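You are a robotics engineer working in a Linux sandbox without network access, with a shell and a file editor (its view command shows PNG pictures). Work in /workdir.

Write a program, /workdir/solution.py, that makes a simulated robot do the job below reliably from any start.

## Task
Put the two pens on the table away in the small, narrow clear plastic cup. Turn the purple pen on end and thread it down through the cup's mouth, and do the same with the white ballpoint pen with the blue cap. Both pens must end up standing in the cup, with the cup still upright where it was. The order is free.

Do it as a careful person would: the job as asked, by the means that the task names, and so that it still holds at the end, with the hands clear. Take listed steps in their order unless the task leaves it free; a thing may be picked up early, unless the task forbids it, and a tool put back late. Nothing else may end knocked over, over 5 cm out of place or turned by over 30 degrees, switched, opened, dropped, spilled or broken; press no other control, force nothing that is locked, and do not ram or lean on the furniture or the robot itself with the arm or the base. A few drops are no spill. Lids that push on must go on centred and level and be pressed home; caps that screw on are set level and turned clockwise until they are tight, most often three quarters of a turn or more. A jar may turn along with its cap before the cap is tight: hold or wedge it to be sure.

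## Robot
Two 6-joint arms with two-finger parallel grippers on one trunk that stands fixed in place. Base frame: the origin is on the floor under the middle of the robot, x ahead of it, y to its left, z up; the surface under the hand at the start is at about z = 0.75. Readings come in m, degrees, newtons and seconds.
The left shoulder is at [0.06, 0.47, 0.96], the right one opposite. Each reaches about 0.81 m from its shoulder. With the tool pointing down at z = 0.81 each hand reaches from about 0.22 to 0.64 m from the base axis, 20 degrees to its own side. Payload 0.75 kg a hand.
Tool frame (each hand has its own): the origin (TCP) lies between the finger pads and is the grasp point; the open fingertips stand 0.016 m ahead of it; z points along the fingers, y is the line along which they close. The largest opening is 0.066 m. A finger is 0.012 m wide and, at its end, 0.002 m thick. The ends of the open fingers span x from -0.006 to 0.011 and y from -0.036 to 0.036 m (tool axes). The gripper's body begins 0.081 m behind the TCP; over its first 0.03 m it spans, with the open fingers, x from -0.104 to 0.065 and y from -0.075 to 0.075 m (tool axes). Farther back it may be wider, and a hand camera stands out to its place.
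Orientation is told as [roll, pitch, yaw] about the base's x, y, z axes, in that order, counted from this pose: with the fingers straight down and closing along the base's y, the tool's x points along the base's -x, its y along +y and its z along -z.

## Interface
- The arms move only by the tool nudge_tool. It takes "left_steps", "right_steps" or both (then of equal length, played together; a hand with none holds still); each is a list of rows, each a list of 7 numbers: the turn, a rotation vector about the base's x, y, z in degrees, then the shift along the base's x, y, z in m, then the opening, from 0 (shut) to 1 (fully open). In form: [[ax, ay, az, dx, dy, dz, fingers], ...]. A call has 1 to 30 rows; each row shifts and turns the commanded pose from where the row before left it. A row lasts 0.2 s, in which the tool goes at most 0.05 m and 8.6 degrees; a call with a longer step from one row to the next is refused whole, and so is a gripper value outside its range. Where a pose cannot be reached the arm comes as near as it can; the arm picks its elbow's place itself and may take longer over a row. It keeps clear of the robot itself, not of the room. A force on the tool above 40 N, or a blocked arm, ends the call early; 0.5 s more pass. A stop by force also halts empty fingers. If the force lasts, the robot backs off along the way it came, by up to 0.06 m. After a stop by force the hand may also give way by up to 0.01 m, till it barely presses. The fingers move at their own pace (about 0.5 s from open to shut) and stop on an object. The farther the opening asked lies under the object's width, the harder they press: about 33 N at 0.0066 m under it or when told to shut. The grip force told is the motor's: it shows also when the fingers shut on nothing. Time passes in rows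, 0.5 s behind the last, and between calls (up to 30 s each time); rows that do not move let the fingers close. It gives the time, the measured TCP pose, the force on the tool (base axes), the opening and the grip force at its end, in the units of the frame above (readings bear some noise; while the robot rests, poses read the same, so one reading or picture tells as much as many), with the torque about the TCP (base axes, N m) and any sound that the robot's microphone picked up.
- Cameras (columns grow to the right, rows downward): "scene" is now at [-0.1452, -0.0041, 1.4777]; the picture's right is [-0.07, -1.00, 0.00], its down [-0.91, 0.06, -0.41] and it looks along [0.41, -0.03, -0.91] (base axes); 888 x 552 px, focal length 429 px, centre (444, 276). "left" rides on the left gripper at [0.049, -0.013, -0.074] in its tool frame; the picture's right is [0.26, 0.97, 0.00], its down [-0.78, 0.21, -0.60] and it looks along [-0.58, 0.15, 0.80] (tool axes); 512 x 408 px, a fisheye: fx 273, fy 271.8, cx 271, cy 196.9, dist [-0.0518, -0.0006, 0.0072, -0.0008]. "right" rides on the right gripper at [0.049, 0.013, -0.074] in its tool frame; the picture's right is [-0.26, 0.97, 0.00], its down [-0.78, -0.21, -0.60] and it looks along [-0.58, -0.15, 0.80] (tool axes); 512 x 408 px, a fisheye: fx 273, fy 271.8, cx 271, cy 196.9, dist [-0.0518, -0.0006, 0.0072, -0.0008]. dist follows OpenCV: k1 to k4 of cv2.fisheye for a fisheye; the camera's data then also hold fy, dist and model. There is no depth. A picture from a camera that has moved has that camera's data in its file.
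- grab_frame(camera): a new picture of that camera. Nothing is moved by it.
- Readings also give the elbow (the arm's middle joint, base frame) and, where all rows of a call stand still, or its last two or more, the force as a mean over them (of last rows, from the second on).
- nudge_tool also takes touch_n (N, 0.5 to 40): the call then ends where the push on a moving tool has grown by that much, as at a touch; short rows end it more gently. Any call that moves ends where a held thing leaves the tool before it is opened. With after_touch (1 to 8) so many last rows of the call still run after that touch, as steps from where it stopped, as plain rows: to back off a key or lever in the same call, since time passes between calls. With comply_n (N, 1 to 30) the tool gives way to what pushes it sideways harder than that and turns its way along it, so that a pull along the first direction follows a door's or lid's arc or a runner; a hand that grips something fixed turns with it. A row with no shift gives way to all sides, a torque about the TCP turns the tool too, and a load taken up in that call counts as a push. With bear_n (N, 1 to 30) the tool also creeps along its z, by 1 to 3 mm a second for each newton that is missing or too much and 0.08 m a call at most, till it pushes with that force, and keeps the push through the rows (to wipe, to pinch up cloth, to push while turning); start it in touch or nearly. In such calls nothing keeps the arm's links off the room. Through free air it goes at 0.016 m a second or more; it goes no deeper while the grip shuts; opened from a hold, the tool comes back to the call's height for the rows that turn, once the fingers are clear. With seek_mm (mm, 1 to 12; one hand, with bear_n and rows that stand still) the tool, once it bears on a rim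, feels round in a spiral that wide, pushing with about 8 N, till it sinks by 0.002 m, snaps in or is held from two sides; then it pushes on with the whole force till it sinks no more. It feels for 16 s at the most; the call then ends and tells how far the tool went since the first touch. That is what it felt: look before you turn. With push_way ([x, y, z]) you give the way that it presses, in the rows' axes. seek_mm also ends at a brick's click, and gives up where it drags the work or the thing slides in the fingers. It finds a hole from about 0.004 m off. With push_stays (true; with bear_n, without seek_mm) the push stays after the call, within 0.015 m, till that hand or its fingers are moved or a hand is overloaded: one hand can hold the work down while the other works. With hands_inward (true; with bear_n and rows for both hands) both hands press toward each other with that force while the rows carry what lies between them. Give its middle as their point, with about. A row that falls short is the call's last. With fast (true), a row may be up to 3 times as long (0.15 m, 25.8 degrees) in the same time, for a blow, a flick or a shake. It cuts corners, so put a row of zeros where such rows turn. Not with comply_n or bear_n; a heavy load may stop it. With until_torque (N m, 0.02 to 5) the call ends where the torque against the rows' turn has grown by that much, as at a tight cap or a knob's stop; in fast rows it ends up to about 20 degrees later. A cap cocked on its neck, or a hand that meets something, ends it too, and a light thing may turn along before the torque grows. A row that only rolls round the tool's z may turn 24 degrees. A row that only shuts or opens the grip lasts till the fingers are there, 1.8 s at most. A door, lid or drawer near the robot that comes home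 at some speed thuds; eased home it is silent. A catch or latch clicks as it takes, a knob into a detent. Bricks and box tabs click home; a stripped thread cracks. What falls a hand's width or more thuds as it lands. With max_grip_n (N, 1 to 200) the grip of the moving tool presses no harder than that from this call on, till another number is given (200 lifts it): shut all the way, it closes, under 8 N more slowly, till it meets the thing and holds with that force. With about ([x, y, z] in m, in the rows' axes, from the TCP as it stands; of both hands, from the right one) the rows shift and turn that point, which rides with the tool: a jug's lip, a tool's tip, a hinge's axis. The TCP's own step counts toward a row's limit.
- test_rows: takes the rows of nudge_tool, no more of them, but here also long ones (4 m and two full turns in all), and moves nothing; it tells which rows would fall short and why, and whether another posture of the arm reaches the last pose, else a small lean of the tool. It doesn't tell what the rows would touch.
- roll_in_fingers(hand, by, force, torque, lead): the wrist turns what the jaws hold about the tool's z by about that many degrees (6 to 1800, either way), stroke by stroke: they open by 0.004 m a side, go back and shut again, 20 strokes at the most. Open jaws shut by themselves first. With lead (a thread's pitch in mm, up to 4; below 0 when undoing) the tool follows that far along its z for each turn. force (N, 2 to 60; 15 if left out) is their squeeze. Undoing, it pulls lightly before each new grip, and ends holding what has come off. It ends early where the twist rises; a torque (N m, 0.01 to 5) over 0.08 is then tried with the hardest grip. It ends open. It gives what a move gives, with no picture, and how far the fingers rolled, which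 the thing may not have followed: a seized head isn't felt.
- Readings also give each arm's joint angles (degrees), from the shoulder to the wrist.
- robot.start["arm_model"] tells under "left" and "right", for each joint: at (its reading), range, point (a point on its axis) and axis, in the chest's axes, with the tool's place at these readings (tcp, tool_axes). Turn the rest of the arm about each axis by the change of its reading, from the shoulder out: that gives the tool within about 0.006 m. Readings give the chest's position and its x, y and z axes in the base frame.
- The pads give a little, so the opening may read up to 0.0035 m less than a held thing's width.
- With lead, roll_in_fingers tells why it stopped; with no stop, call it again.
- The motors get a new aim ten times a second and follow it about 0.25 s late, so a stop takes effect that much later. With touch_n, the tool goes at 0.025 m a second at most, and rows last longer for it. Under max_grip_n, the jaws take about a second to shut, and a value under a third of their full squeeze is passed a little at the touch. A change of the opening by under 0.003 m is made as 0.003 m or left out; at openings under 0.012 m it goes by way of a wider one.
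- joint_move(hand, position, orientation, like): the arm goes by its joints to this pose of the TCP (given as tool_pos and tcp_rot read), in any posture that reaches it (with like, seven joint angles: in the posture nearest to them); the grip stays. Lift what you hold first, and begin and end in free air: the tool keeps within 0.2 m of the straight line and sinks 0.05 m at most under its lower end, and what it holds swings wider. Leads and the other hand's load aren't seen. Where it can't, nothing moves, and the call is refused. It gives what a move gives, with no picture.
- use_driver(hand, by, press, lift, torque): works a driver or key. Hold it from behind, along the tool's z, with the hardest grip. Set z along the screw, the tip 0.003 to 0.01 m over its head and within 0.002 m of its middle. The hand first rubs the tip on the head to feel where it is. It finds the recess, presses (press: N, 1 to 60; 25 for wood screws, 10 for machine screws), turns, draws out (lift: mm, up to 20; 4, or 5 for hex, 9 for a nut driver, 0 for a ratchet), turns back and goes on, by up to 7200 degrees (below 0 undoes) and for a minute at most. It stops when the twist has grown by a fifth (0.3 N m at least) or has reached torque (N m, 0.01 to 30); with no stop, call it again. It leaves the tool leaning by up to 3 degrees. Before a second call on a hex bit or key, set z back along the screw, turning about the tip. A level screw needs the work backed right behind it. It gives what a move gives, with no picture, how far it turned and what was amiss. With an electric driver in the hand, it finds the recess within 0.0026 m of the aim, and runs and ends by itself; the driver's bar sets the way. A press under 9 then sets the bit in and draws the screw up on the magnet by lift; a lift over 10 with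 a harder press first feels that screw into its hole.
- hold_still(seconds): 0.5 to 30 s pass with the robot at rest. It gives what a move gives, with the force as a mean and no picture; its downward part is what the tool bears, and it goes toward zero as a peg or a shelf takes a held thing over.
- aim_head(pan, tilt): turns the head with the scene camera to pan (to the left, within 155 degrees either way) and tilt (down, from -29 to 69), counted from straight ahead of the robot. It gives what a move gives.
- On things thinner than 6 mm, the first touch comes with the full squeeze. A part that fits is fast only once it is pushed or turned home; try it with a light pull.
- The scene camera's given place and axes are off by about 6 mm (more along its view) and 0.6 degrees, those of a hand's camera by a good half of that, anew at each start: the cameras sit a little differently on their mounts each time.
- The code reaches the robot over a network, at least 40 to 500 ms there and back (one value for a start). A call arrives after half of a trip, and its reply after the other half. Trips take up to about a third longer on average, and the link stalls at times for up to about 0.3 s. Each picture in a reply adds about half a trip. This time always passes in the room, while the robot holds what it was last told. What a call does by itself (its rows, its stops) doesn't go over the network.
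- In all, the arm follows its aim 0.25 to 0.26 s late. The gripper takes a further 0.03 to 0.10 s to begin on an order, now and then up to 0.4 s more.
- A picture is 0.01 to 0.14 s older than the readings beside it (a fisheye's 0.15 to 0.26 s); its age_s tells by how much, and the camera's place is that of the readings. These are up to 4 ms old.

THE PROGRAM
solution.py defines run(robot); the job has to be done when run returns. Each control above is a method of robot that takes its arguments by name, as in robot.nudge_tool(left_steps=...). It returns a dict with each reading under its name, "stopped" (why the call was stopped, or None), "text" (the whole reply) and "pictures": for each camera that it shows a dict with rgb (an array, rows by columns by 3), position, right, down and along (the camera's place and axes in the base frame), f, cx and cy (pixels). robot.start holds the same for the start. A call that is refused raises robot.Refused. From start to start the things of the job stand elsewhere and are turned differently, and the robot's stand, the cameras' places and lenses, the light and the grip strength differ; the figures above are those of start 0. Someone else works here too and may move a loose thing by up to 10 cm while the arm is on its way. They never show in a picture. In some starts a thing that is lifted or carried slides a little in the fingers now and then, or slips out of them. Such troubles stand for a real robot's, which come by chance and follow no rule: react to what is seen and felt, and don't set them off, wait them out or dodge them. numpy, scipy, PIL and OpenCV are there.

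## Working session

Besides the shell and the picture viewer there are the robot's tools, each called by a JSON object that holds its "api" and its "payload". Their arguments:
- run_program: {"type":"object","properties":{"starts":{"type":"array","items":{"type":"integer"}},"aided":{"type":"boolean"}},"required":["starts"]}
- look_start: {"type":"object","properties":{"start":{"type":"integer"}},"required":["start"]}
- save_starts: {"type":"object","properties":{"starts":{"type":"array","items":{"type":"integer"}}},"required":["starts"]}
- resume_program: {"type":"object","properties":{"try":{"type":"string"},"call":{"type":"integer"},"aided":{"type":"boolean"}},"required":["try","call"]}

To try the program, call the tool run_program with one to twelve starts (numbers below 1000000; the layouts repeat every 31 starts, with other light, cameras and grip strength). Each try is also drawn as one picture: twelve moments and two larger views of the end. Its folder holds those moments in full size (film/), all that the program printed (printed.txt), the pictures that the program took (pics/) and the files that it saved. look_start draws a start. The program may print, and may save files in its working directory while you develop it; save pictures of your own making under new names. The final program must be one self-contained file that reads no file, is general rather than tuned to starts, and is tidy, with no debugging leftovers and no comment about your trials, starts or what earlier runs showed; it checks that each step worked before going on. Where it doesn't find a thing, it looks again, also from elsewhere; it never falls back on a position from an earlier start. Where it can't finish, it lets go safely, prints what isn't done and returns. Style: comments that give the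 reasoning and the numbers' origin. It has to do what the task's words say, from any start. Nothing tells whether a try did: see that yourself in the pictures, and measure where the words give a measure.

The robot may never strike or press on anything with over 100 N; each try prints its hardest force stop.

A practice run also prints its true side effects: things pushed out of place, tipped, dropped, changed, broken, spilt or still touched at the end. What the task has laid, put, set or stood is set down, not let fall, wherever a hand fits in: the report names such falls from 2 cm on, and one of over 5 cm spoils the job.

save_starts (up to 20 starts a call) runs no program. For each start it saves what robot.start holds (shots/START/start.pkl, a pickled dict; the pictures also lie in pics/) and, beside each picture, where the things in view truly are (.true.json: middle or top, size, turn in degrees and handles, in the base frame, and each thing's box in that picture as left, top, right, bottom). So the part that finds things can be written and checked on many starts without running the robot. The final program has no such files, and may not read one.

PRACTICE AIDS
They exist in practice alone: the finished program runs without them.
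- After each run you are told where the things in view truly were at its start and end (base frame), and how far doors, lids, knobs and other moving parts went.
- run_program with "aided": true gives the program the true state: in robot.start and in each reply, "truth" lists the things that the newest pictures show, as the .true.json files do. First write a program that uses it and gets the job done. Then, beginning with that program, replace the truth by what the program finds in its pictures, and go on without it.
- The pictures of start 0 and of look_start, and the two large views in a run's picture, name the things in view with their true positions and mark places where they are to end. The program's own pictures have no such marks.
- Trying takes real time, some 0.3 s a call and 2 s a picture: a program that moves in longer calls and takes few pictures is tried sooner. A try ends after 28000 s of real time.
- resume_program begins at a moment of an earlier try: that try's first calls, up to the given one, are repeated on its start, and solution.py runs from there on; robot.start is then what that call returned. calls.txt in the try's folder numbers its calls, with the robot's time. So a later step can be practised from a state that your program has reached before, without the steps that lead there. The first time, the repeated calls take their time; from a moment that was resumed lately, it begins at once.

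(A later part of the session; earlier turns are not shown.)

View /workdir/pics/m0.png

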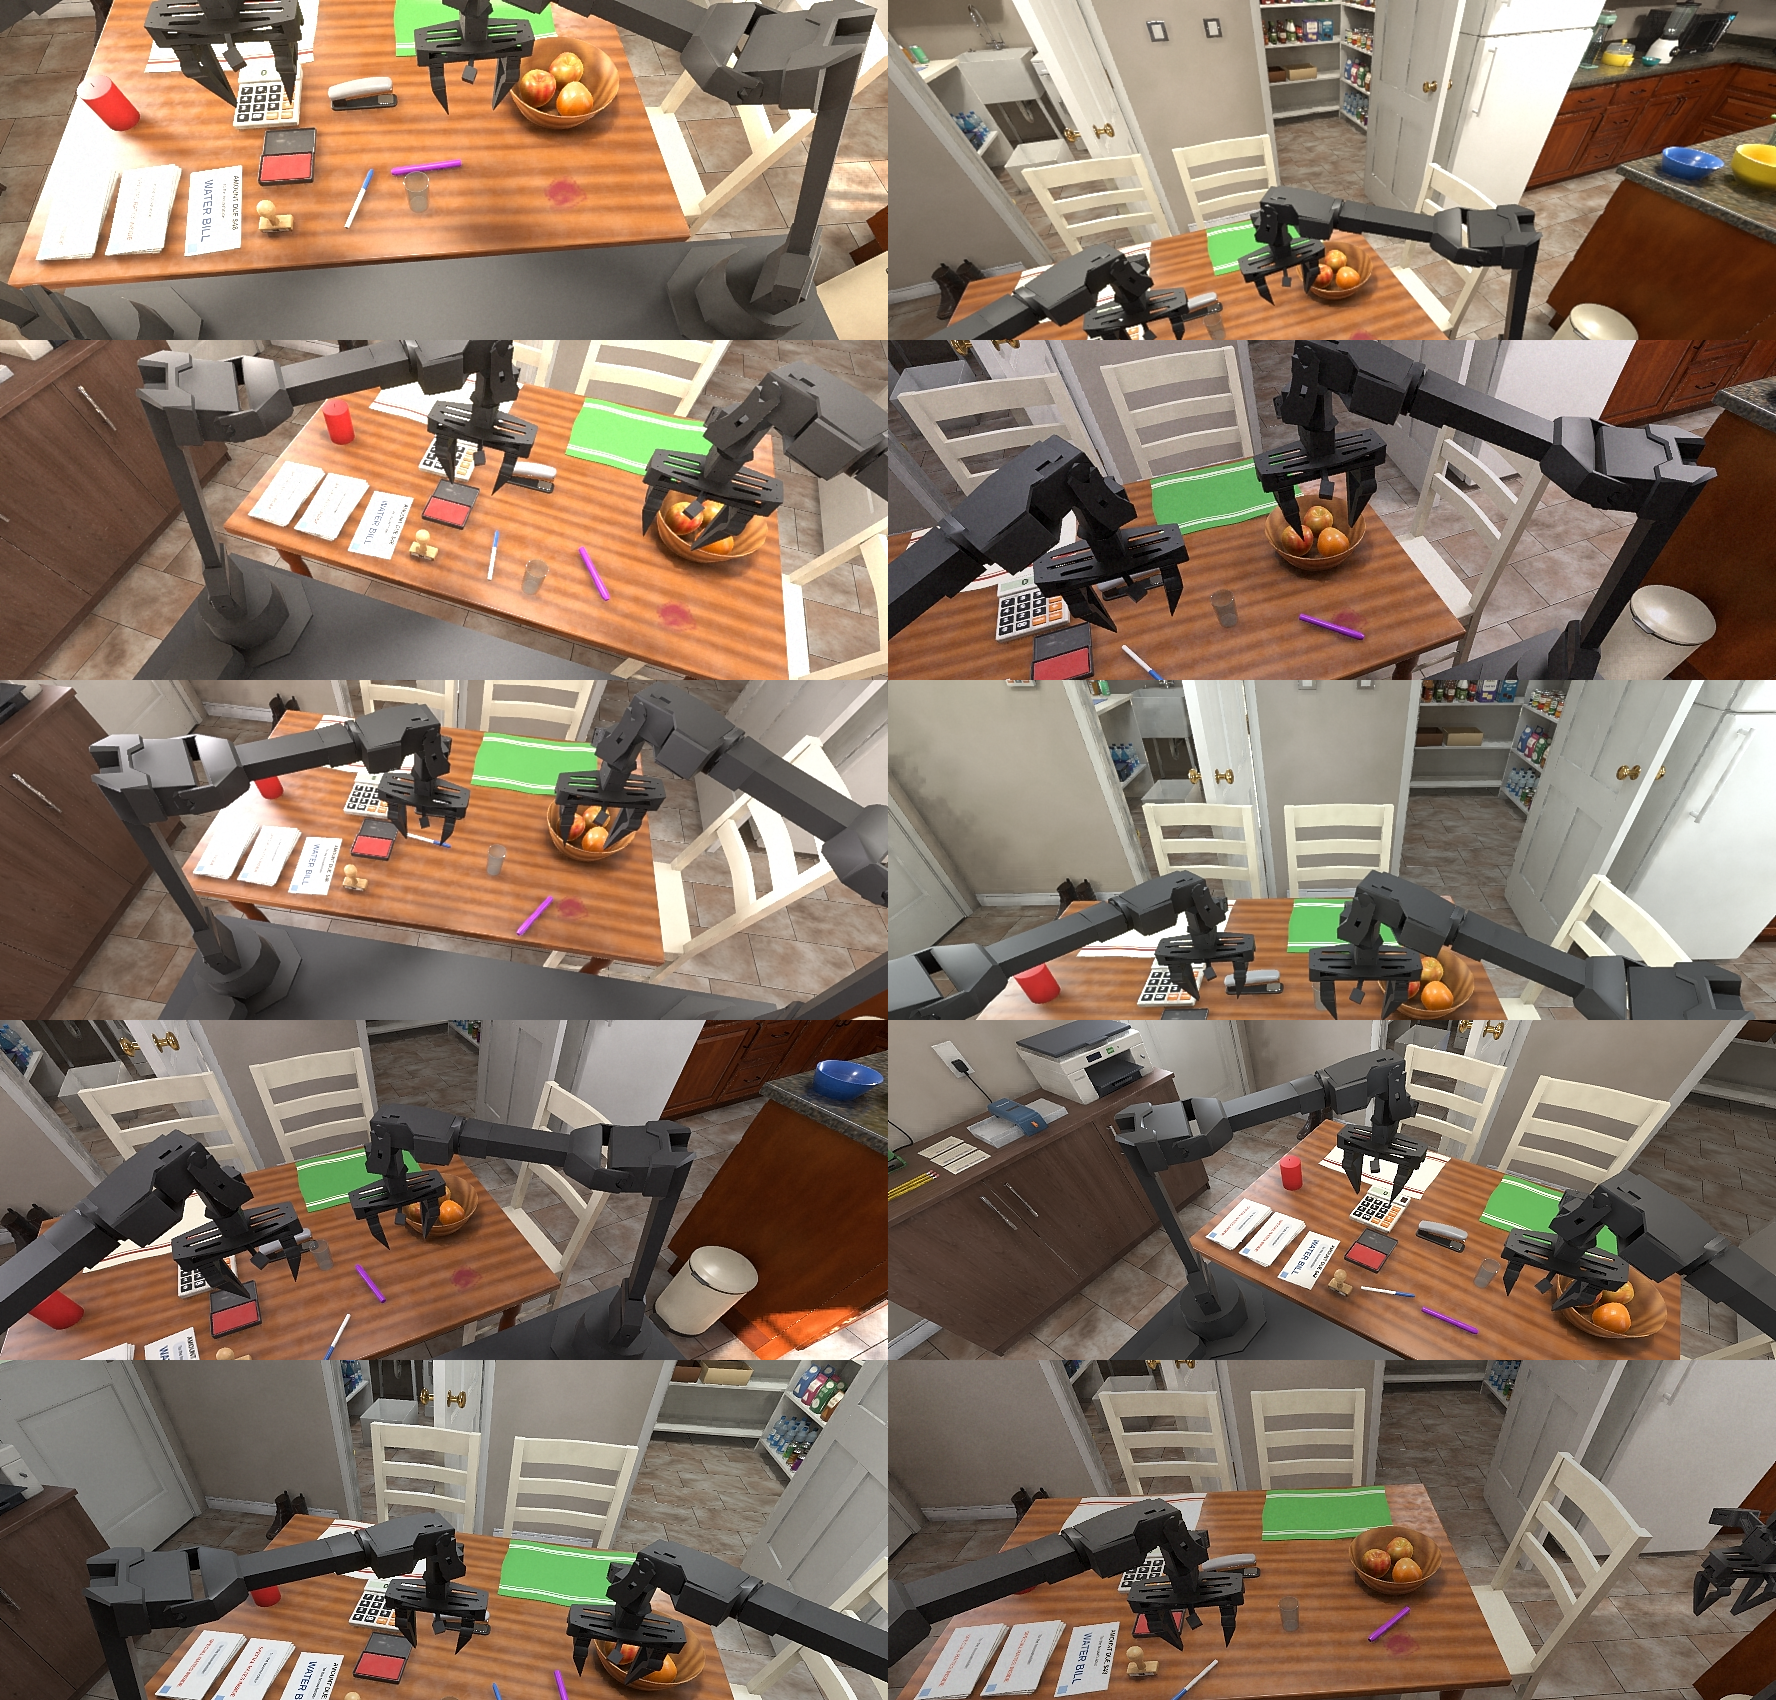

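```bash
cd /workdir && python3 -c "
from PIL import Image
import json
W=Image.new('RGB',(1600,1000))
k=0
for i in range(40):
    T={t['name']:t for t in json.load(open(f'shots/{i}/pics/000_scene.true.json'))['things']}
    if 'water measure' not in T: continue
    b=T['water measure']['box']; cx=(b[0]+b[2])//2; cy=(b[1]+b[3])//2
    W.paste(Image.open(f'shots/{i}/pics/000_scene.png').crop((cx-30,cy-30,cx+30,cy+30)).resize((200,200),Image.BICUBIC),((k%8)*200,(k//8)*200)); k+=1
W.save('pics/cups.png')
W=Image.new('RGB',(512*3,408*3))
for k,(i,c) in enumerate([(0,'right'),(1,'left'),(2,'right'),(4,'left'),(5,'left'),(8,'left'),(12,'left'),(14,'right'),(19,'right')]):
    W.paste(Image.open(f'shots/{i}/pics/000_{c}.png'),((k%3)*512,(k//3)*408))
W.save('pics/hands.png')
"; python3 -c "
import json
for i in [0,1,2,5,9,17]:
    T={}
    for c in ['scene','left','right']:
        for t in json.load(open(f'/workdir/shots/{i}/pics/000_{c}.true.json'))['things']: T.setdefault(t['name'],t)
    print(i,[(n,t['centre']) for n,t in T.items()])
"; pip list 2>/dev/null | head -50
```

```text
0 [('gel pen', [0.432, 0.001, 0.757]), ('water measure', [0.347, 0.021, 0.788]), ('ballpoint pen', [0.37, 0.139, 0.755]), ('PAID stamp', [0.32, 0.3, 0.789]), ('apple', [0.6, -0.253, 0.788]), ('ink pad', [0.49, 0.29, 0.758]), ('orange', [0.553, -0.325, 0.788]), ('stapler arm', [0.63, 0.131, 0.791]), ('fruit bowl', [0.6, -0.3, 0.786]), ('water bill envelope', [0.37, 0.43, 0.752]), ('stapler', [0.63, 0.13, 0.766])]
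1 [('gel pen', [0.331, -0.114, 0.757]), ('water measure', [0.523, 0.035, 0.788]), ('ballpoint pen', [0.454, 0.113, 0.755]), ('PAID stamp', [0.32, 0.25, 0.789]), ('ink pad', [0.49, 0.24, 0.758]), ('water bill envelope', [0.37, 0.38, 0.752]), ('stapler arm', [0.63, 0.081, 0.791]), ('calculator TOTAL key', [0.593, 0.247, 0.768]), ('calculator TIMES key', [0.593, 0.279, 0.768]), ('stapler', [0.63, 0.08, 0.766]), ('calculator PLUS key', [0.62, 0.247, 0.768]), ('calculator 00 key', [0.593, 0.311, 0.768]), ('calculator 3 key', [0.62, 0.279, 0.768]), ('apple', [0.6, -0.303, 0.788]), ('calculator MINUS key', [0.647, 0.247, 0.768]), ('orange', [0.553, -0.375, 0.788])]
2 [('gel pen', [0.446, -0.136, 0.757]), ('water measure', [0.364, -0.009, 0.788]), ('ballpoint pen', [0.42, 0.094, 0.755]), ('PAID stamp', [0.37, 0.25, 0.789]), ('ink pad', [0.54, 0.24, 0.758]), ('water bill envelope', [0.42, 0.38, 0.752]), ('calculator TOTAL key', [0.643, 0.247, 0.768]), ('stapler arm', [0.68, 0.081, 0.791]), ('calculator TIMES key', [0.643, 0.279, 0.768]), ('orange', [0.603, -0.375, 0.788])]
5 [('gel pen', [0.475, -0.003, 0.757]), ('water measure', [0.569, 0.004, 0.788]), ('ballpoint pen', [0.404, 0.211, 0.755]), ('PAID stamp', [0.32, 0.35, 0.789]), ('ink pad', [0.49, 0.34, 0.758]), ('stapler arm', [0.63, 0.182, 0.791]), ('stapler', [0.63, 0.18, 0.766]), ('calculator TOTAL key', [0.593, 0.347, 0.768]), ('calculator TIMES key', [0.593, 0.379, 0.768]), ('calculator PLUS key', [0.62, 0.347, 0.768]), ('water bill envelope', [0.37, 0.48, 0.752]), ('calculator 3 key', [0.62, 0.379, 0.768]), ('calculator 00 key', [0.593, 0.411, 0.768]), ('calculator MINUS key', [0.647, 0.347, 0.768]), ('calculator 2 key', [0.62, 0.411, 0.768]), ('calculator 6 key', [0.647, 0.379, 0.768])]
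9 [('gel pen', [0.559, -0.208, 0.757]), ('water measure', [0.579, 0.028, 0.788]), ('ballpoint pen', [0.426, 0.24, 0.755]), ('PAID stamp', [0.47, 0.35, 0.789]), ('ink pad', [0.64, 0.34, 0.758])]
17 [('gel pen', [0.388, -0.233, 0.757]), ('water measure', [0.411, 0.112, 0.788]), ('ballpoint pen', [0.323, 0.033, 0.755]), ('PAID stamp', [0.32, 0.3, 0.789]), ('orange', [0.553, -0.325, 0.788]), ('apple', [0.6, -0.253, 0.788]), ('ink pad', [0.49, 0.29, 0.758]), ('fruit bowl', [0.6, -0.3, 0.786]), ('stapler arm', [0.63, 0.132, 0.791]), ('water bill envelope', [0.37, 0.43, 0.752]), ('stapler', [0.63, 0.13, 0.766]), ('calculator TOTAL key', [0.593, 0.297, 0.768]), ('calculator TIMES key', [0.593, 0.329, 0.768]), ('calculator PLUS key', [0.62, 0.297, 0.768]), ('calculator 00 key', [0.593, 0.361, 0.768])]
```

View /workdir/pics/cups.png

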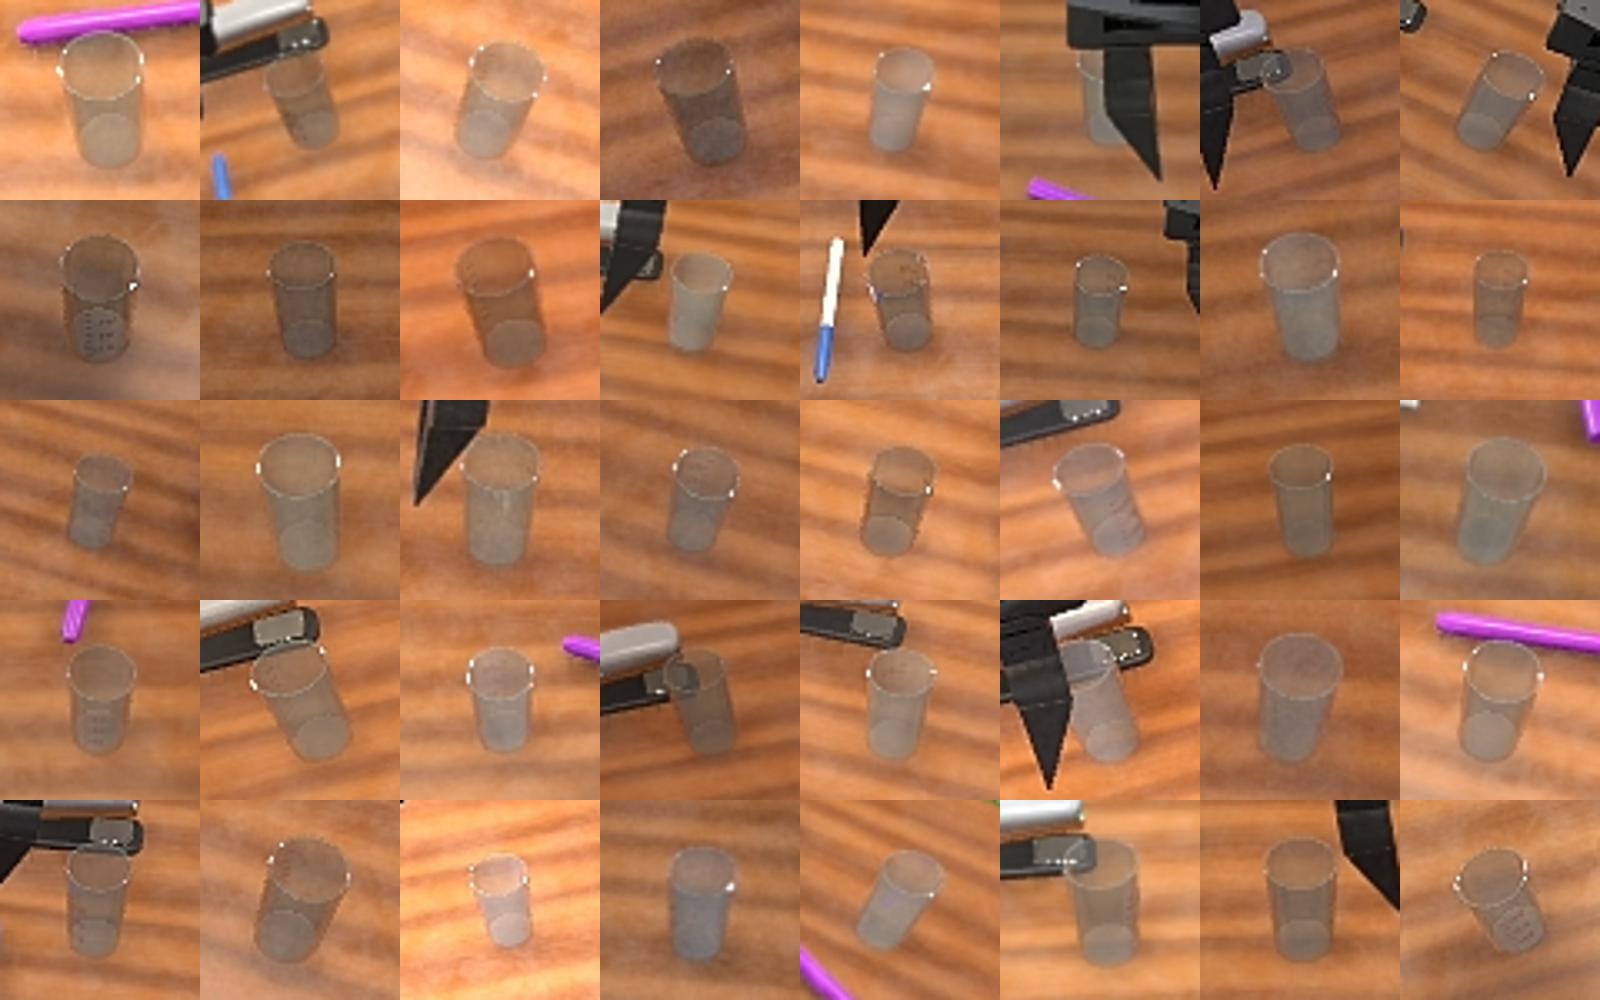

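View /workdir/pics/hands.png

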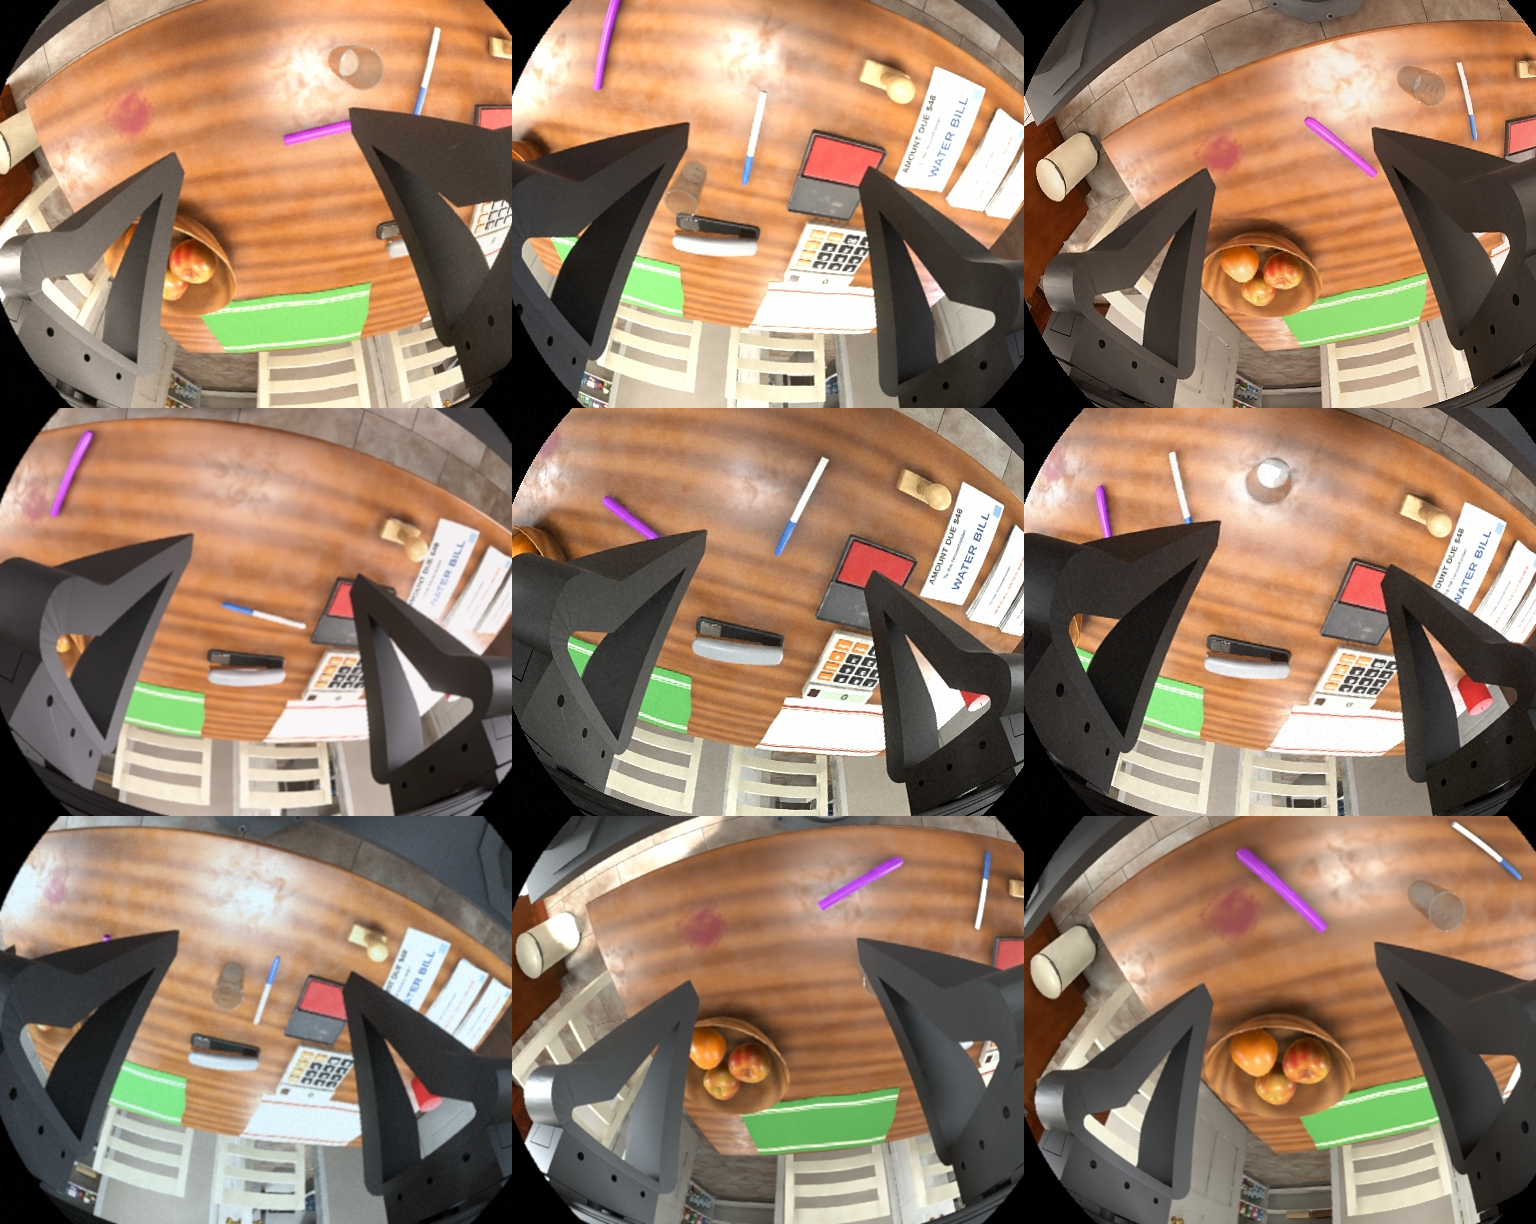

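```bash
mkdir -p /workdir/src /workdir/dev && cd /workdir && cat > dev/kin.py <<'EOF'
import numpy as np
from scipy.spatial.transform import Rotation as Rot
def rx(d): a=np.radians(d);c,s=np.cos(a),np.sin(a);return np.array([[1,0,0],[0,c,-s],[0,s,c]])
def ry(d): a=np.radians(d);c,s=np.cos(a),np.sin(a);return np.array([[c,0,s],[0,1,0],[-s,0,c]])
def rz(d): a=np.radians(d);c,s=np.cos(a),np.sin(a);return np.array([[c,-s,0],[s,c,0],[0,0,1]])
HOME=np.diag([-1.,1,-1])
SH={'left':np.array([.06,.47,.96]),'right':np.array([.06,-.47,.96])}
SG={'left':-1,'right':1}
LO=np.array([-175,-104,2,-175,-105,-175.]);HI=np.array([175,70,178,175,126,175.])
def rpy2R(r): return rz(r[2])@ry(r[1])@rx(r[0])@HOME
def R2rpy(R): return Rot.from_matrix(R@HOME).as_euler('xyz',degrees=True)
def fk(h,q,full=False):
    s=SG[h];R=rz(s*q[0])@ry(q[1]);e=SH[h]+R@[.06,0,.3];R=R@ry(q[2]-90);w=e+R@[.3,0,0]
    R=R@rx(s*q[3])@ry(q[4])@rx(s*q[5])@ry(90)
    p=w+.2*R[:,2]
    return (p,R,e,w) if full else (p,R)
def ik(h,p,R):
    s=SG[h];w=p-.2*R[:,2]-SH[h];az=np.degrees(np.arctan2(w[1],w[0]));r=np.hypot(w[0],w[1]);d=np.linalg.norm(w)
    a=np.hypot(.06,.3);b=.3;c=(d*d-a*a-b*b)/(2*a*b)
    if abs(c)>1: return []
    bend=np.degrees(np.arccos(c));off=np.degrees(np.arctan2(.06,.3))
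    up=np.degrees(np.arctan2(r,w[2])-np.arctan2(b*np.sin(np.radians(bend)),a+b*c))
    q2=up-off;q3=bend+off
    M=(rz(az)@ry(q2+q3-90)).T@R@ry(-90)
    e=Rot.from_matrix(M).as_euler('XYX',degrees=True)
    out=[]
    for f in (e,[e[0]+180,-e[1],e[2]+180]):
        wr=lambda x:(x+180)%360-180
        q=np.array([s*az,q2,q3,wr(s*f[0]),f[1],wr(s*f[2])])
        if np.all(q>=LO) and np.all(q<=HI): out.append(q)
    return out
def q6(j): return np.delete(np.array(j,float),2)
EOF
cat > dev/layouts.py <<'EOF'
import json,numpy as np
def truth(i):
    T={}
    for c in ['scene','left','right']:
        for t in json.load(open(f'/workdir/shots/{i}/pics/000_{c}.true.json'))['things']: T.setdefault(t['name'],t)
    return T
EOF
cd dev && python3 -W ignore -c "
from kin import *;from layouts import *
import pickle
for i in range(5):
    s=pickle.load(open(f'../shots/{i}/start.pkl','rb'))
    for h in ['left','right']:
        q=q6(s[h+'_joint angles']);p,R=fk(h,q)
        print(h,np.round(p-s[h+'_tool_pos'],4),np.round(R2rpy(R)-s[h+'_tcp_rot'],1),np.round(ik(h,p,R)[0]-q,3))
for i in range(31):
    T=truth(i);c=np.array(T['water measure']['centre'])
    o=['%2d cup L %.2f R %.2f'%(i,np.hypot(*(c-SH['left'])[:2]),np.hypot(*(c-SH['right'])[:2]))]
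    for n in ['gel pen','ballpoint pen']:
        t=T[n];a=np.radians(t['yaw']+90);d=np.array([np.cos(a),np.sin(a),0]);m=np.array(t['centre'])
        u=np.clip((c-m)@d,-.0725,.0725)
        r=n[:4]+' dcup %.3f'%np.hypot(*(c-m-u*d)[:2])
        for h in ['left','right']:
            for e in (1,-1):
                ok=[]
                for th in (0,10,20):
                    dd=e*d; z=np.sin(np.radians(th))*dd+np.cos(np.radians(th))*np.array([0,0,-1.]);x=np.cos(np.radians(th))*dd+np.sin(np.radians(th))*np.array([0,0,1.])
                    R=np.c_[x,np.cross(z,x),z];p=m-.045*dd;p[2]=.766
                    ok.append('y' if [q for q in ik(h,p,R) if abs(q[3])<90 and q[1]<67] else '.')
                r+=' '+h[0]+''.join(ok)
        o.append(r)
    print(*o,sep=' | ')
"
```

```text
left [ 0.     -0.0003 -0.0003] [ 0.1  0.  -0.1] [ 0.  0.  0. -0. -0.  0.]
right [0.0003 0.0003 0.0001] [ 0.1 -0.  -0. ] [ 0. -0.  0.  0. -0.  0.]
left [ 0.0001 -0.0006 -0.0004] [ 0.   0.  -0.1] [-0. -0. -0.  0.  0. -0.]
right [ 0.0002  0.0003 -0.0006] [0.  0.1 0.1] [ 0.  0. -0.  0.  0.  0.]
left [ 0.0003 -0.0005 -0.0001] [-0.1 -0.1  0. ] [ 0. -0. -0.  0.  0.  0.]
right [ 0.0003  0.0005 -0.0004] [ 0.1  0.  -0. ] [ 0.  0.  0.  0. -0.  0.]
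left [ 0.0004 -0.0003 -0.0001] [0.  0.1 0. ] [ 0. -0.  0.  0. -0.  0.]
right [ 0.0003  0.0002 -0.0002] [-0.   0.1 -0. ] [ 0.  0.  0.  0. -0.  0.]
left [ 0.0003 -0.0001 -0.0004] [0. 0. 0.] [-0.  0.  0.  0.  0. -0.]
right [ 0.0001  0.0004 -0.0002] [0.  0.1 0.1] [ 0. -0.  0.  0. -0.  0.]
 0 cup L 0.53 R 0.57 | gel  dcup 0.083 l... lyyy ryyy r... | ball dcup 0.119 lyyy lyyy r... r...
 1 cup L 0.64 R 0.69 | gel  dcup 0.202 l... l..y ryyy ryyy | ball dcup 0.078 lyyy lyy. r... r...
 2 cup L 0.57 R 0.55 | gel  dcup 0.151 l... l... ryy. ryyy | ball dcup 0.093 lyyy lyy. r... r...
 3 cup L 0.68 R 0.62 | gel  dcup 0.154 l... l... ryyy ryyy | ball dcup 0.186 lyyy lyyy r... r...
 4 cup L 0.64 R 0.63 | gel  dcup 0.172 l... l..y ryyy ryyy | ball dcup 0.144 lyyy ly.. r... r...
 5 cup L 0.69 R 0.70 | gel  dcup 0.081 l... l... r... ryyy | ball dcup 0.218 lyyy lyyy r... r...
 6 cup L 0.71 R 0.71 | gel  dcup 0.085 l... l... ryyy r... | ball dcup 0.185 ly.. lyyy ryyy ry..
 7 cup L 0.69 R 0.65 | gel  dcup 0.163 lyyy l... r... ryyy | ball dcup 0.195 lyyy lyyy r... r...
 8 cup L 0.46 R 0.64 | gel  dcup 0.254 l... l... ryy. ryyy | ball dcup 0.120 lyyy ly.. ryyy r...
 9 cup L 0.68 R 0.72 | gel  dcup 0.192 l... l... ryy. ryyy | ball dcup 0.192 lyyy lyyy r... r...
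10 cup L 0.62 R 0.65 | gel  dcup 0.087 l... l... r... ryyy | ball dcup 0.107 lyyy ly.. r... r...
11 cup L 0.70 R 0.67 | gel  dcup 0.270 l... l... ryyy ryyy | ball dcup 0.103 l... lyyy r... r...
12 cup L 0.53 R 0.70 | gel  dcup 0.242 l... l... ryyy ry.. | ball dcup 0.065 lyy. lyyy r... r...
13 cup L 0.70 R 0.63 | gel  dcup 0.169 lyyy l... ryyy ryyy | ball dcup 0.194 lyyy lyyy r... r...
14 cup L 0.67 R 0.55 | gel  dcup 0.116 l... l... ryyy ryyy | ball dcup 0.219 lyyy lyyy r... r...
15 cup L 0.72 R 0.67 | gel  dcup 0.191 l... l... ryyy ryyy | ball dcup 0.151 lyy. lyyy r... r...
16 cup L 0.67 R 0.74 | gel  dcup 0.185 l... l... ryyy ryy. | ball dcup 0.218 lyyy lyyy r... r...
17 cup L 0.50 R 0.68 | gel  dcup 0.322 l... l... ryyy ryyy | ball dcup 0.087 lyyy lyyy ry.. ryyy
18 cup L 0.66 R 0.63 | gel  dcup 0.218 l... l... ryyy ryyy | ball dcup 0.074 l... lyyy ryyy r...
19 cup L 0.56 R 0.59 | gel  dcup 0.140 l... l... ryyy ryyy | ball dcup 0.115 lyyy lyyy r..y r...
20 cup L 0.63 R 0.65 | gel  dcup 0.098 l... l... ryyy r... | ball dcup 0.129 lyyy lyyy r... r...
21 cup L 0.62 R 0.73 | gel  dcup 0.229 l... l... ryyy ryyy | ball dcup 0.187 lyy. lyyy ryyy r...
22 cup L 0.80 R 0.65 | gel  dcup 0.190 l... l... ryyy ryyy | ball dcup 0.201 ly.. lyyy r..y r...
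23 cup L 0.66 R 0.47 | gel  dcup 0.112 l... l... ryyy ry.. | ball dcup 0.115 l... l.yy r.yy r...
24 cup L 0.62 R 0.50 | gel  dcup 0.080 l... l... r... ryyy | ball dcup 0.189 l... lyyy r... r...
25 cup L 0.59 R 0.75 | gel  dcup 0.265 l... l... ryyy ryyy | ball dcup 0.072 lyyy lyyy r... r...
26 cup L 0.57 R 0.56 | gel  dcup 0.092 l... l... ryyy ryy. | ball dcup 0.107 lyyy lyyy r... r...
27 cup L 0.72 R 0.73 | gel  dcup 0.299 l... l... ryyy ryyy | ball dcup 0.135 lyyy ly.. r... r...
28 cup L 0.60 R 0.73 | gel  dcup 0.201 l... l... ryyy ryyy | ball dcup 0.134 lyyy lyyy r... r...
29 cup L 0.68 R 0.75 | gel  dcup 0.304 l... l... ryyy ryyy | ball dcup 0.210 lyyy lyyy r.yy r...
30 cup L 0.62 R 0.49 | gel  dcup 0.135 l... l... ryyy ryyy | ball dcup 0.247 lyyy ly.. r... r...
```

```bash
cd /workdir && cat > dev/mv.py <<'EOF'
import pickle,time
class Arm:
    def __init__(s,robot,h):
        s.r=robot;s.h=h;s.p=np.array(robot.start[h+'_tool_pos']);s.R=rpy2R(robot.start[h+'_tcp_rot']);s.g=robot.start[h+'_finger_gap']/.066;s.last=robot.start
    def go(s,p=None,R=None,g=None,v=.04,w=8,hold=0,**kw):
        p=s.p if p is None else np.array(p,float);R=s.R if R is None else R;g=min(1,s.g if g is None else g)
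        rv=Rot.from_matrix(R@s.R.T).as_rotvec(degrees=True);d=p-s.p
        n=max(1,int(np.ceil(max(np.linalg.norm(d)/v,np.linalg.norm(rv)/w))))
        rows=[[*map(float,rv/n),*map(float,d/n),g]]*n+[[0,0,0,0,0,0,g]]*hold
        for k in range(0,len(rows),30):
            o=s.r.nudge_tool(**{s.h+'_steps':rows[k:k+30]},**kw)
        s.p,s.R,s.g,s.last=p,R,g,o
        s.show(o);return o
    def jm(s,p,R,like=None):
        kw={} if like is None else {'like':[float(x) for x in np.insert(like,2,0)]}
        o=s.r.joint_move(hand=s.h,position=[float(x) for x in p],orientation=[float(x) for x in R2rpy(R)],**kw)
        s.p,s.R,s.last=np.array(p,float),R,o;s.show(o);return o
    def show(s,o):
        h=s.h
        print('t %.1f'%o['t'],h,'cmd',np.round(s.p,3),'err',np.round((o[h+'_tool_pos']-s.p)*1000,1),np.round(Rot.from_matrix(rpy2R(o[h+'_tcp_rot'])@s.R.T).as_rotvec(degrees=True),1),'F',o[h+'_force'],'gap',o[h+'_finger_gap'],o[h+'_gripper_force'],'q',q6(o[h+'_joint angles']),o['stopped'],list(o.get('pictures',{})))
def tool(az,down,roll=0):
    return rz(az)@ry(down)@rx(roll)@ry(90)
EOF
cat dev/kin.py dev/mv.py > solution.py; cat >> solution.py <<'EOF'
def run(robot):
    print([m for m in dir(robot) if m[0]!='_'])
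    L,R=Arm(robot,'left'),Arm(robot,'right')
    o=robot.aim_head(pan=0,tilt=55);print(o['text'],list(o['pictures']))
    o=L.go([.33,.45,1.0],tool(0,90));print(o['text'],o.keys())
    o=L.go()
    o=L.go(hold=3)
    o=R.go([.4,-.3,.95],tool(20,90))
    o=robot.grab_frame(camera='scene');print(o['text'])
    R.go(g=.2,hold=3);robot.grab_frame(camera='right')
    for k in range(4): R.go(R.p+[0,0,.002],hold=1)
    for k in range(4): R.go(R.p+[0,.002,0],hold=1)
    for k in range(4): R.go(R.p-[0,.002,0],hold=1)
    p=np.array([.45,-.05,.97]);M=tool(47,15)
    print(ik('right',p,M))
    o=R.jm(p,M,ik('right',p,M)[0]);print(o['text'])
    R.go(hold=1)
    robot.grab_frame(camera='scene')
    R.go(R.p+[0,-.05,0],tool(90,10))
    robot.grab_frame(camera='scene')
    L.go([.40,.25,.95],tool(-90,30));robot.grab_frame(camera='left')
    robot.grab_frame(camera='scene')
    print(robot.test_rows(right_steps=[[0,0,0,.5,0,0,1]])['text'])
EOF
```

```text
(no output)
```

{"api": "run_program", "payload": {"starts": [0], "aided": true}}

```text
start 0: the program ran to its end; ended at 31 s after 29 calls; force stops 0; side effects: none; picture: runs/003_start0/film.png
truly, at the start (base frame, m): gel pen middle [0.432, 0.001, 0.757], turned 5.0 degrees; water measure middle [0.347, 0.021, 0.788], turned 2.0 degrees; ballpoint pen middle [0.37, 0.139, 0.755], turned -110.0 degrees; PAID stamp middle [0.32, 0.3, 0.789], turned -90.0 degrees; apple middle [0.6, -0.253, 0.788], turned 90.0 degrees; ink pad middle [0.49, 0.29, 0.758], turned -90.0 degrees; orange middle [0.553, -0.325, 0.788]; stapler arm middle [0.63, 0.131, 0.791], turned to -0.0 degrees (shut 0.0, open 9.0); fruit bowl middle [0.6, -0.3, 0.786], turned 90.0 degrees; water bill envelope middle [0.37, 0.43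, 0.752], turned 96.0 degrees; stapler middle [0.63, 0.13, 0.766], turned 90.0 degrees; apple middle [0.641, -0.324, 0.788], turned -170.0 degrees
truly, at the end (base frame, m): gel pen middle [0.432, 0.001, 0.757], turned 5.0 degrees; water measure middle [0.347, 0.021, 0.788], turned 2.0 degrees; ballpoint pen middle [0.37, 0.139, 0.755], turned -110.0 degrees; PAID stamp middle [0.32, 0.3, 0.789], turned -90.0 degrees; ink pad middle [0.49, 0.29, 0.758], turned -90.0 degrees; apple middle [0.6, -0.253, 0.788], turned 90.0 degrees; water bill envelope middle [0.37, 0.43, 0.752], turned 96.0 degrees; calculator TOTAL key middle [0.593, 0.297, 0.768], slid to -0.0 (shut 0.0, open 0.002); calculator TIMES key middle [0.593, 0.329, 0.768], slid to -0.0 (shut 0.0, open 0.002); calculator 00 key middle [0.593, 0.361, 0.768], slid to -0.0 (shut 0.0, open 0.002); calculator PLUS key middle [0.62, 0.297, 0.768], slid to -0.0 (shut 0.0, open 0.002); orange middle [0.553, -0.325, 0.788]; calculator 3 key middle [0.62, 0.329, 0.768], slid to -0.0 (shut 0.0, open 0.002); calculator 0 key middle [0.593, 0.393, 0.768], slid to -0.0 (shut 0.0, open 0.002); fruit bowl middle [0.6, -0.3, 0.786], turned 90.0 degrees; stapler arm middle [0.63, 0.131, 0.791], turned to -0.0 degrees (shut 0.0, open 9.0)
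truly, parts that move: stapler arm turns from 0 (shut) to 9 (open) degrees: -0 at the start, -0 to -0 on the way, -0 at the end; calculator 0 key slides from 0 (shut) to 2 (open) mm: -0 at the start, -0 to -0 on the way, -0 at the end; calculator 00 key slides from 0 (shut) to 2 (open) mm: -0 at the start, -0 to -0 on the way, -0 at the end; calculator TIMES key slides from 0 (shut) to 2 (open) mm: -0 at the start, -0 to -0 on the way, -0 at the end; calculator 1 key slides from 0 (shut) to 2 (open) mm: -0 at the start, -0 to -0 on the way, -0 at the end; calculator TOTAL key slides from 0 (shut) to 2 (open) mm: -0 at the start, -0 to -0 on the way, -0 at the end; calculator PLUS key slides from 0 (shut) to 2 (open) mm: -0 at the start, -0 to -0 on the way, -0 at the end; calculator 3 key slides from 0 (shut) to 2 (open) mm: -0 at the start, -0 to -0 on the way, -0 at the end
. ] F [-3.7, -3.6, -8.1] gap 0.0132 0.0 q [ 26.7   7.5 100.9   1.1  72.6   6.3] None []
t 17.5 right cmd [ 0.4   -0.292  0.958] err [-2.7 -1.9 -1.4] [ 0.5  1.2 -0. ] F [-6.6, -4.6, -8.4] gap 0.0132 0.0 q [ 27.    7.5 100.6   1.1  72.7   6.7] None []
t 18.6 right cmd [ 0.4   -0.294  0.958] err [-2.6  0.2 -1. ] [ 0.5  1.2 -0. ] F [-0.8, -0.8, -3.6] gap 0.0132 0.1 q [ 27.    7.5 100.6   1.1  72.7   6.7] None []
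t 19.6 right cmd [ 0.4   -0.296  0.958] err [-2.   1.3 -0.9] [ 0.6  1.1 -0. ] F [2.7, 2.5, -3.2] gap 0.0132 0.1 q [ 26.9   7.5 100.6   1.1  72.7   6.6] None []
t 20.6 right cmd [ 0.4   -0.298  0.958] err [-0.9  1.1 -0.6] [ 0.6  1.1 -0.1] F [7.7, 5.5, -0.4] gap 0.0132 0.0 q [ 26.5   7.4 100.6   1.1  72.7   6.2] None []
t 21.6 right cmd [ 0.4   -0.3    0.958] err [ 0.3  0.6 -0.8] [ 0.6  1.1 -0. ] F [9.4, 6.7, -0.5] gap 0.0132 0.0 q [ 26.1   7.4 100.6   1.1  72.7   5.8] None []
[array([ 47.18266532,  19.57883279, 112.43278279,   0.38848665,
       -27.0120757 ,  -0.29883064])]
t 24.4 right cmd [ 0.45 -0.05  0.97] err [ 1.  -1.2 -3. ] [-0.4  0.4 -0.3] F [2.9, 3.4, 6.8] gap 0.0132 0.0 q [ 47.1  19.9 112.2   0.8 -26.5  -0.6] None []
t: 24.4
left_tool_pos: [0.3289, 0.4494, 1.0016]
left_tcp_rot: [-0.7, 0.6, 0.2]
left_force: [2.9, -0.4, -0.9]
left_torque: [0.03, -0.01, 0.01]
left_finger_gap: 0.066
left_gripper_force: 0.0
left_joint angles: [3.9, -15.2, 0.0, 117.5, 0.7, 78.3, 3.9]
left_elbow: [0.039, 0.4711, 1.265]
right_tool_pos: [0.451, -0.0512, 0.967]
right_tcp_rot: [0.1, -74.4, 46.6]
right_force: [2.9, 3.4, 6.8]
right_torque: [-0.27, 0.29, -0.02]
right_finger_gap: 0.0132
right_gripper_force: 0.0
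right_joint angles: [47.1, 19.9, 0.0, 112.2, 0.8, -26.5, -0.6]
right_elbow: [0.1678, -0.3538, 1.2221]
chest position: [0.0001, 0.0001, 0.9599]
chest axes: [[1.0, 0.0, 0.0], [0.0, 1.0, 0.0], [0.0, 0.0, 1.0]]
head pan, tilt: [0.0, 55.1]
t 25.4 right cmd [ 0.45 -0.05  0.97] err [ 0.7 -1.2 -4.3] [-0.5  0.4 -0.2] F [2.9, 2.5, 4.5] gap 0.0132 0.0 q [ 47.1  20.  112.3   0.7 -26.6  -0.6] None []
t 27.4 right cmd [ 0.45 -0.1   0.97] err [-3.3 -0.4 -7.7] [-0.8  0.8 -0.4] F [-14.2, -3.9, 2.0] gap 0.0132 0.1 q [ 24.2  28.5 102.1 -82.3 -64.5  50.7] None []
t 30.9 left cmd [0.4  0.25 0.95] err [-4.8  2.1  1.1] [-0.1  1.1 -0.4] F [-12.0, 2.0, 0.9] gap 0.066 0.1 q [   7.5   10.3  119.9   69.8   66.6 -123. ] None []
right hand would fall short: row 1 (row 1: joint 2 at its end (1 is at the shoulder); short by 0.312 m and 0.0 degrees; no clear posture reaches the last pose from here)
```

```bash
cd /workdir/runs/003_start0 && ls . pics film && grep -v '^\(left_\|right_\|chest\)' printed.txt | head -24 | cut -c1-600; head -5 calls.txt | cut -c1-200
```

```text
.:
calls.txt
film
film.png
pics
printed.txt
solution.py

film:
00_0s.png
01_5s.png
02_8s.png
03_8s.png
04_14s.png
05_19s.png
06_24s.png
07_25s.png
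08_27s.png
09_27s.png
10_31s.png
11_31s.png

pics:
000_left.json
000_left.png
000_right.json
000_right.png
000_scene.json
000_scene.png
007_scene.json
007_scene.png
009_right.json
009_right.png
027_scene.json
027_scene.png
029_scene.json
029_scene.png
031_left.json
031_left.png
032_scene.json
032_scene.png
['Refused', 'start']
t: 1.2
head pan, tilt: [0.0, 55.1] []
t 3.2 left cmd [0.33 0.45 1.  ] err [-0.6 -2.2  2.6] [-0.5  0.8  0. ] F [11.1, -1.1, 4.2] gap 0.066 0.0 q [  4.3 -15.  117.1   0.6  78.6   4.1] None []
t: 3.2
left joints allow a turn about the tool's z of: [170.0, -170.0]
head pan, tilt: [0.0, 55.1] dict_keys(['stopped', 'text', 't', 'left_tool_pos', 'left_tcp_rot', 'left_force', 'left_torque', 'left_finger_gap', 'left_gripper_force', 'left_joint angles', 'left_elbow', 'right_tool_pos', 'right_tcp_rot', 'right_force', 'right_torque', 'right_finger_gap', 'right_gripper_force', 'right_joint angles', 'right_elbow', "left joints allow a turn about the tool's z of", 'chest position', 'chest axes', 'head pan, tilt', 'truth', 'pictures'])
t 4.1 left cmd [0.33 0.45 1.  ] err [-0.2 -1.   1.8] [-0.6  0.7  0.1] F [9.5, -2.4, 4.3] gap 0.066 0.2 q [  4.  -15.  117.3   0.6  78.4   3.9] None []
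t 5.5 left cmd [0.33 0.45 1.  ] err [-0.4 -1.   1.6] [-0.6  0.7  0.1] F [8.6, -2.3, 3.8] gap 0.066 0.0 q [  4.  -15.  117.3   0.6  78.4   3.9] None []
t 7.5 right cmd [ 0.4  -0.3   0.95] err [ 0.2  2.2 -1.2] [ 0.3  1.5 -0. ] F [15.7, 7.7, 1.7] gap 0.066 0.0 q [ 26.4   8.4 101.    1.   71.9   6. ] None []
taken
t 9.3 right cmd [ 0.4  -0.3   0.95] err [ 0.2  1.3 -1. ] [ 0.5  1.2 -0. ] F [14.2, 7.8, 1.7] gap 0.0132 0.1 q [ 26.2   8.1 101.3   1.1  71.5   5.8] None []
t 10.4 right cmd [ 0.4   -0.3    0.952] err [ 0.   1.2 -3. ] [ 0.5  1.2 -0. ] F [11.4, 7.0, -0.5] gap 0.0132 0.1 q [ 26.2   8.1 101.4   1.1  71.5   5.8] None []
t 11.5 right cmd [ 0.4   -0.3    0.954] err [-0.1  1.  -3.1] [ 0.6  1.1 -0. ] F [11.1, 5.4, -2.7] gap 0.0132 0.1 q [ 26.2   7.8 101.4   1.1  71.6   5.8] None []
t 12.5 right cmd [ 0.4   -0.3    0.956] err [-1.9  0.4 -4.3] [ 0.4  1.4 -0. ] F [4.9, 2.2, -6.1] gap 0.0132 0.0 q [ 26.2   7.7 101.4   1.1  72.1   5.8] None []
t 13.5 right cmd [ 0.4   -0.3    0.958] err [-2.8 -0.2 -5.3] [ 0.4  1.6 -0. ] F [0.3, 0.3, -8.4] gap 0.0132 0.0 q [ 26.2   7.6 101.4   1.1  72.5   5.8] None []
t 14.5 right cmd [ 0.4   -0.298  0.958] err [-2.6 -2.1 -4.9] [ 0.4  1.6 -0. ] F [0.3, 0.1, -7.9] gap 0.0132 0.2 q [ 26.2   7.5 101.3   1.1  72.5   5.8] None []
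t 15.5 right cmd [ 0.4   -0.296  0.958] err [-2.7 -2.9 -4.1] [ 0.4  1.5 -0. ] F [-3.0, -3.1, -8.7] gap 0.0132 0.0 q [ 26.4   7.5 101.1   1.1  72.6   6. ] None []
t 16.5 right cmd [ 0.4   -0.294  0.958] err [-2.8 -2.4 -3. ] [ 0.5  1.3 -0. ] F [-3.7, -3.6, -8.1] gap 0.0132 0.0 q [ 26.7   7.5 100.9   1.1  72.6   6.3] None []
t 17.5 right cmd [ 0.4   -0.292  0.958] err [-2.7 -1.9 -1.4] [ 0.5  1.2 -0. ] F [-6.6, -4.6, -8.4] gap 0.0132 0.0 q [ 27.    7.5 100.6   1.1  72.7   6.7] None []
t 18.6 right cmd [ 0.4   -0.294  0.958] err [-2.6  0.2 -1. ] [ 0.5  1.2 -0. ] F [-0.8, -0.8, -3.6] gap 0.0132 0.1 q [ 27.    7.5 100.6   1.1  72.7   6.7] None []
t 19.6 right cmd [ 0.4   -0.296  0.958] err [-2.   1.3 -0.9] [ 0.6  1.1 -0. ] F [2.7, 2.5, -3.2] gap 0.0132 0.1 q [ 26.9   7.5 100.6   1.1  72.7   6.6] None []
t 20.6 right cmd [ 0.4   -0.298  0.958] err [-0.9  1.1 -0.6] [ 0.6  1.1 -0.1] F [7.7, 5.5, -0.4] gap 0.0132 0.0 q [ 26.5   7.4 100.6   1.1  72.7   6.2] None []
t 21.6 right cmd [ 0.4   -0.3    0.958] err [ 0.3  0.6 -0.8] [ 0.6  1.1 -0. ] F [9.4, 6.7, -0.5] gap 0.0132 0.0 q [ 26.1   7.4 100.6   1.1  72.7   5.8] None []
1 1.2 s aim_head
2 3.2 s nudge_tool
3 4.1 s nudge_tool
4 5.5 s nudge_tool
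5 7.5 s nudge_tool
```

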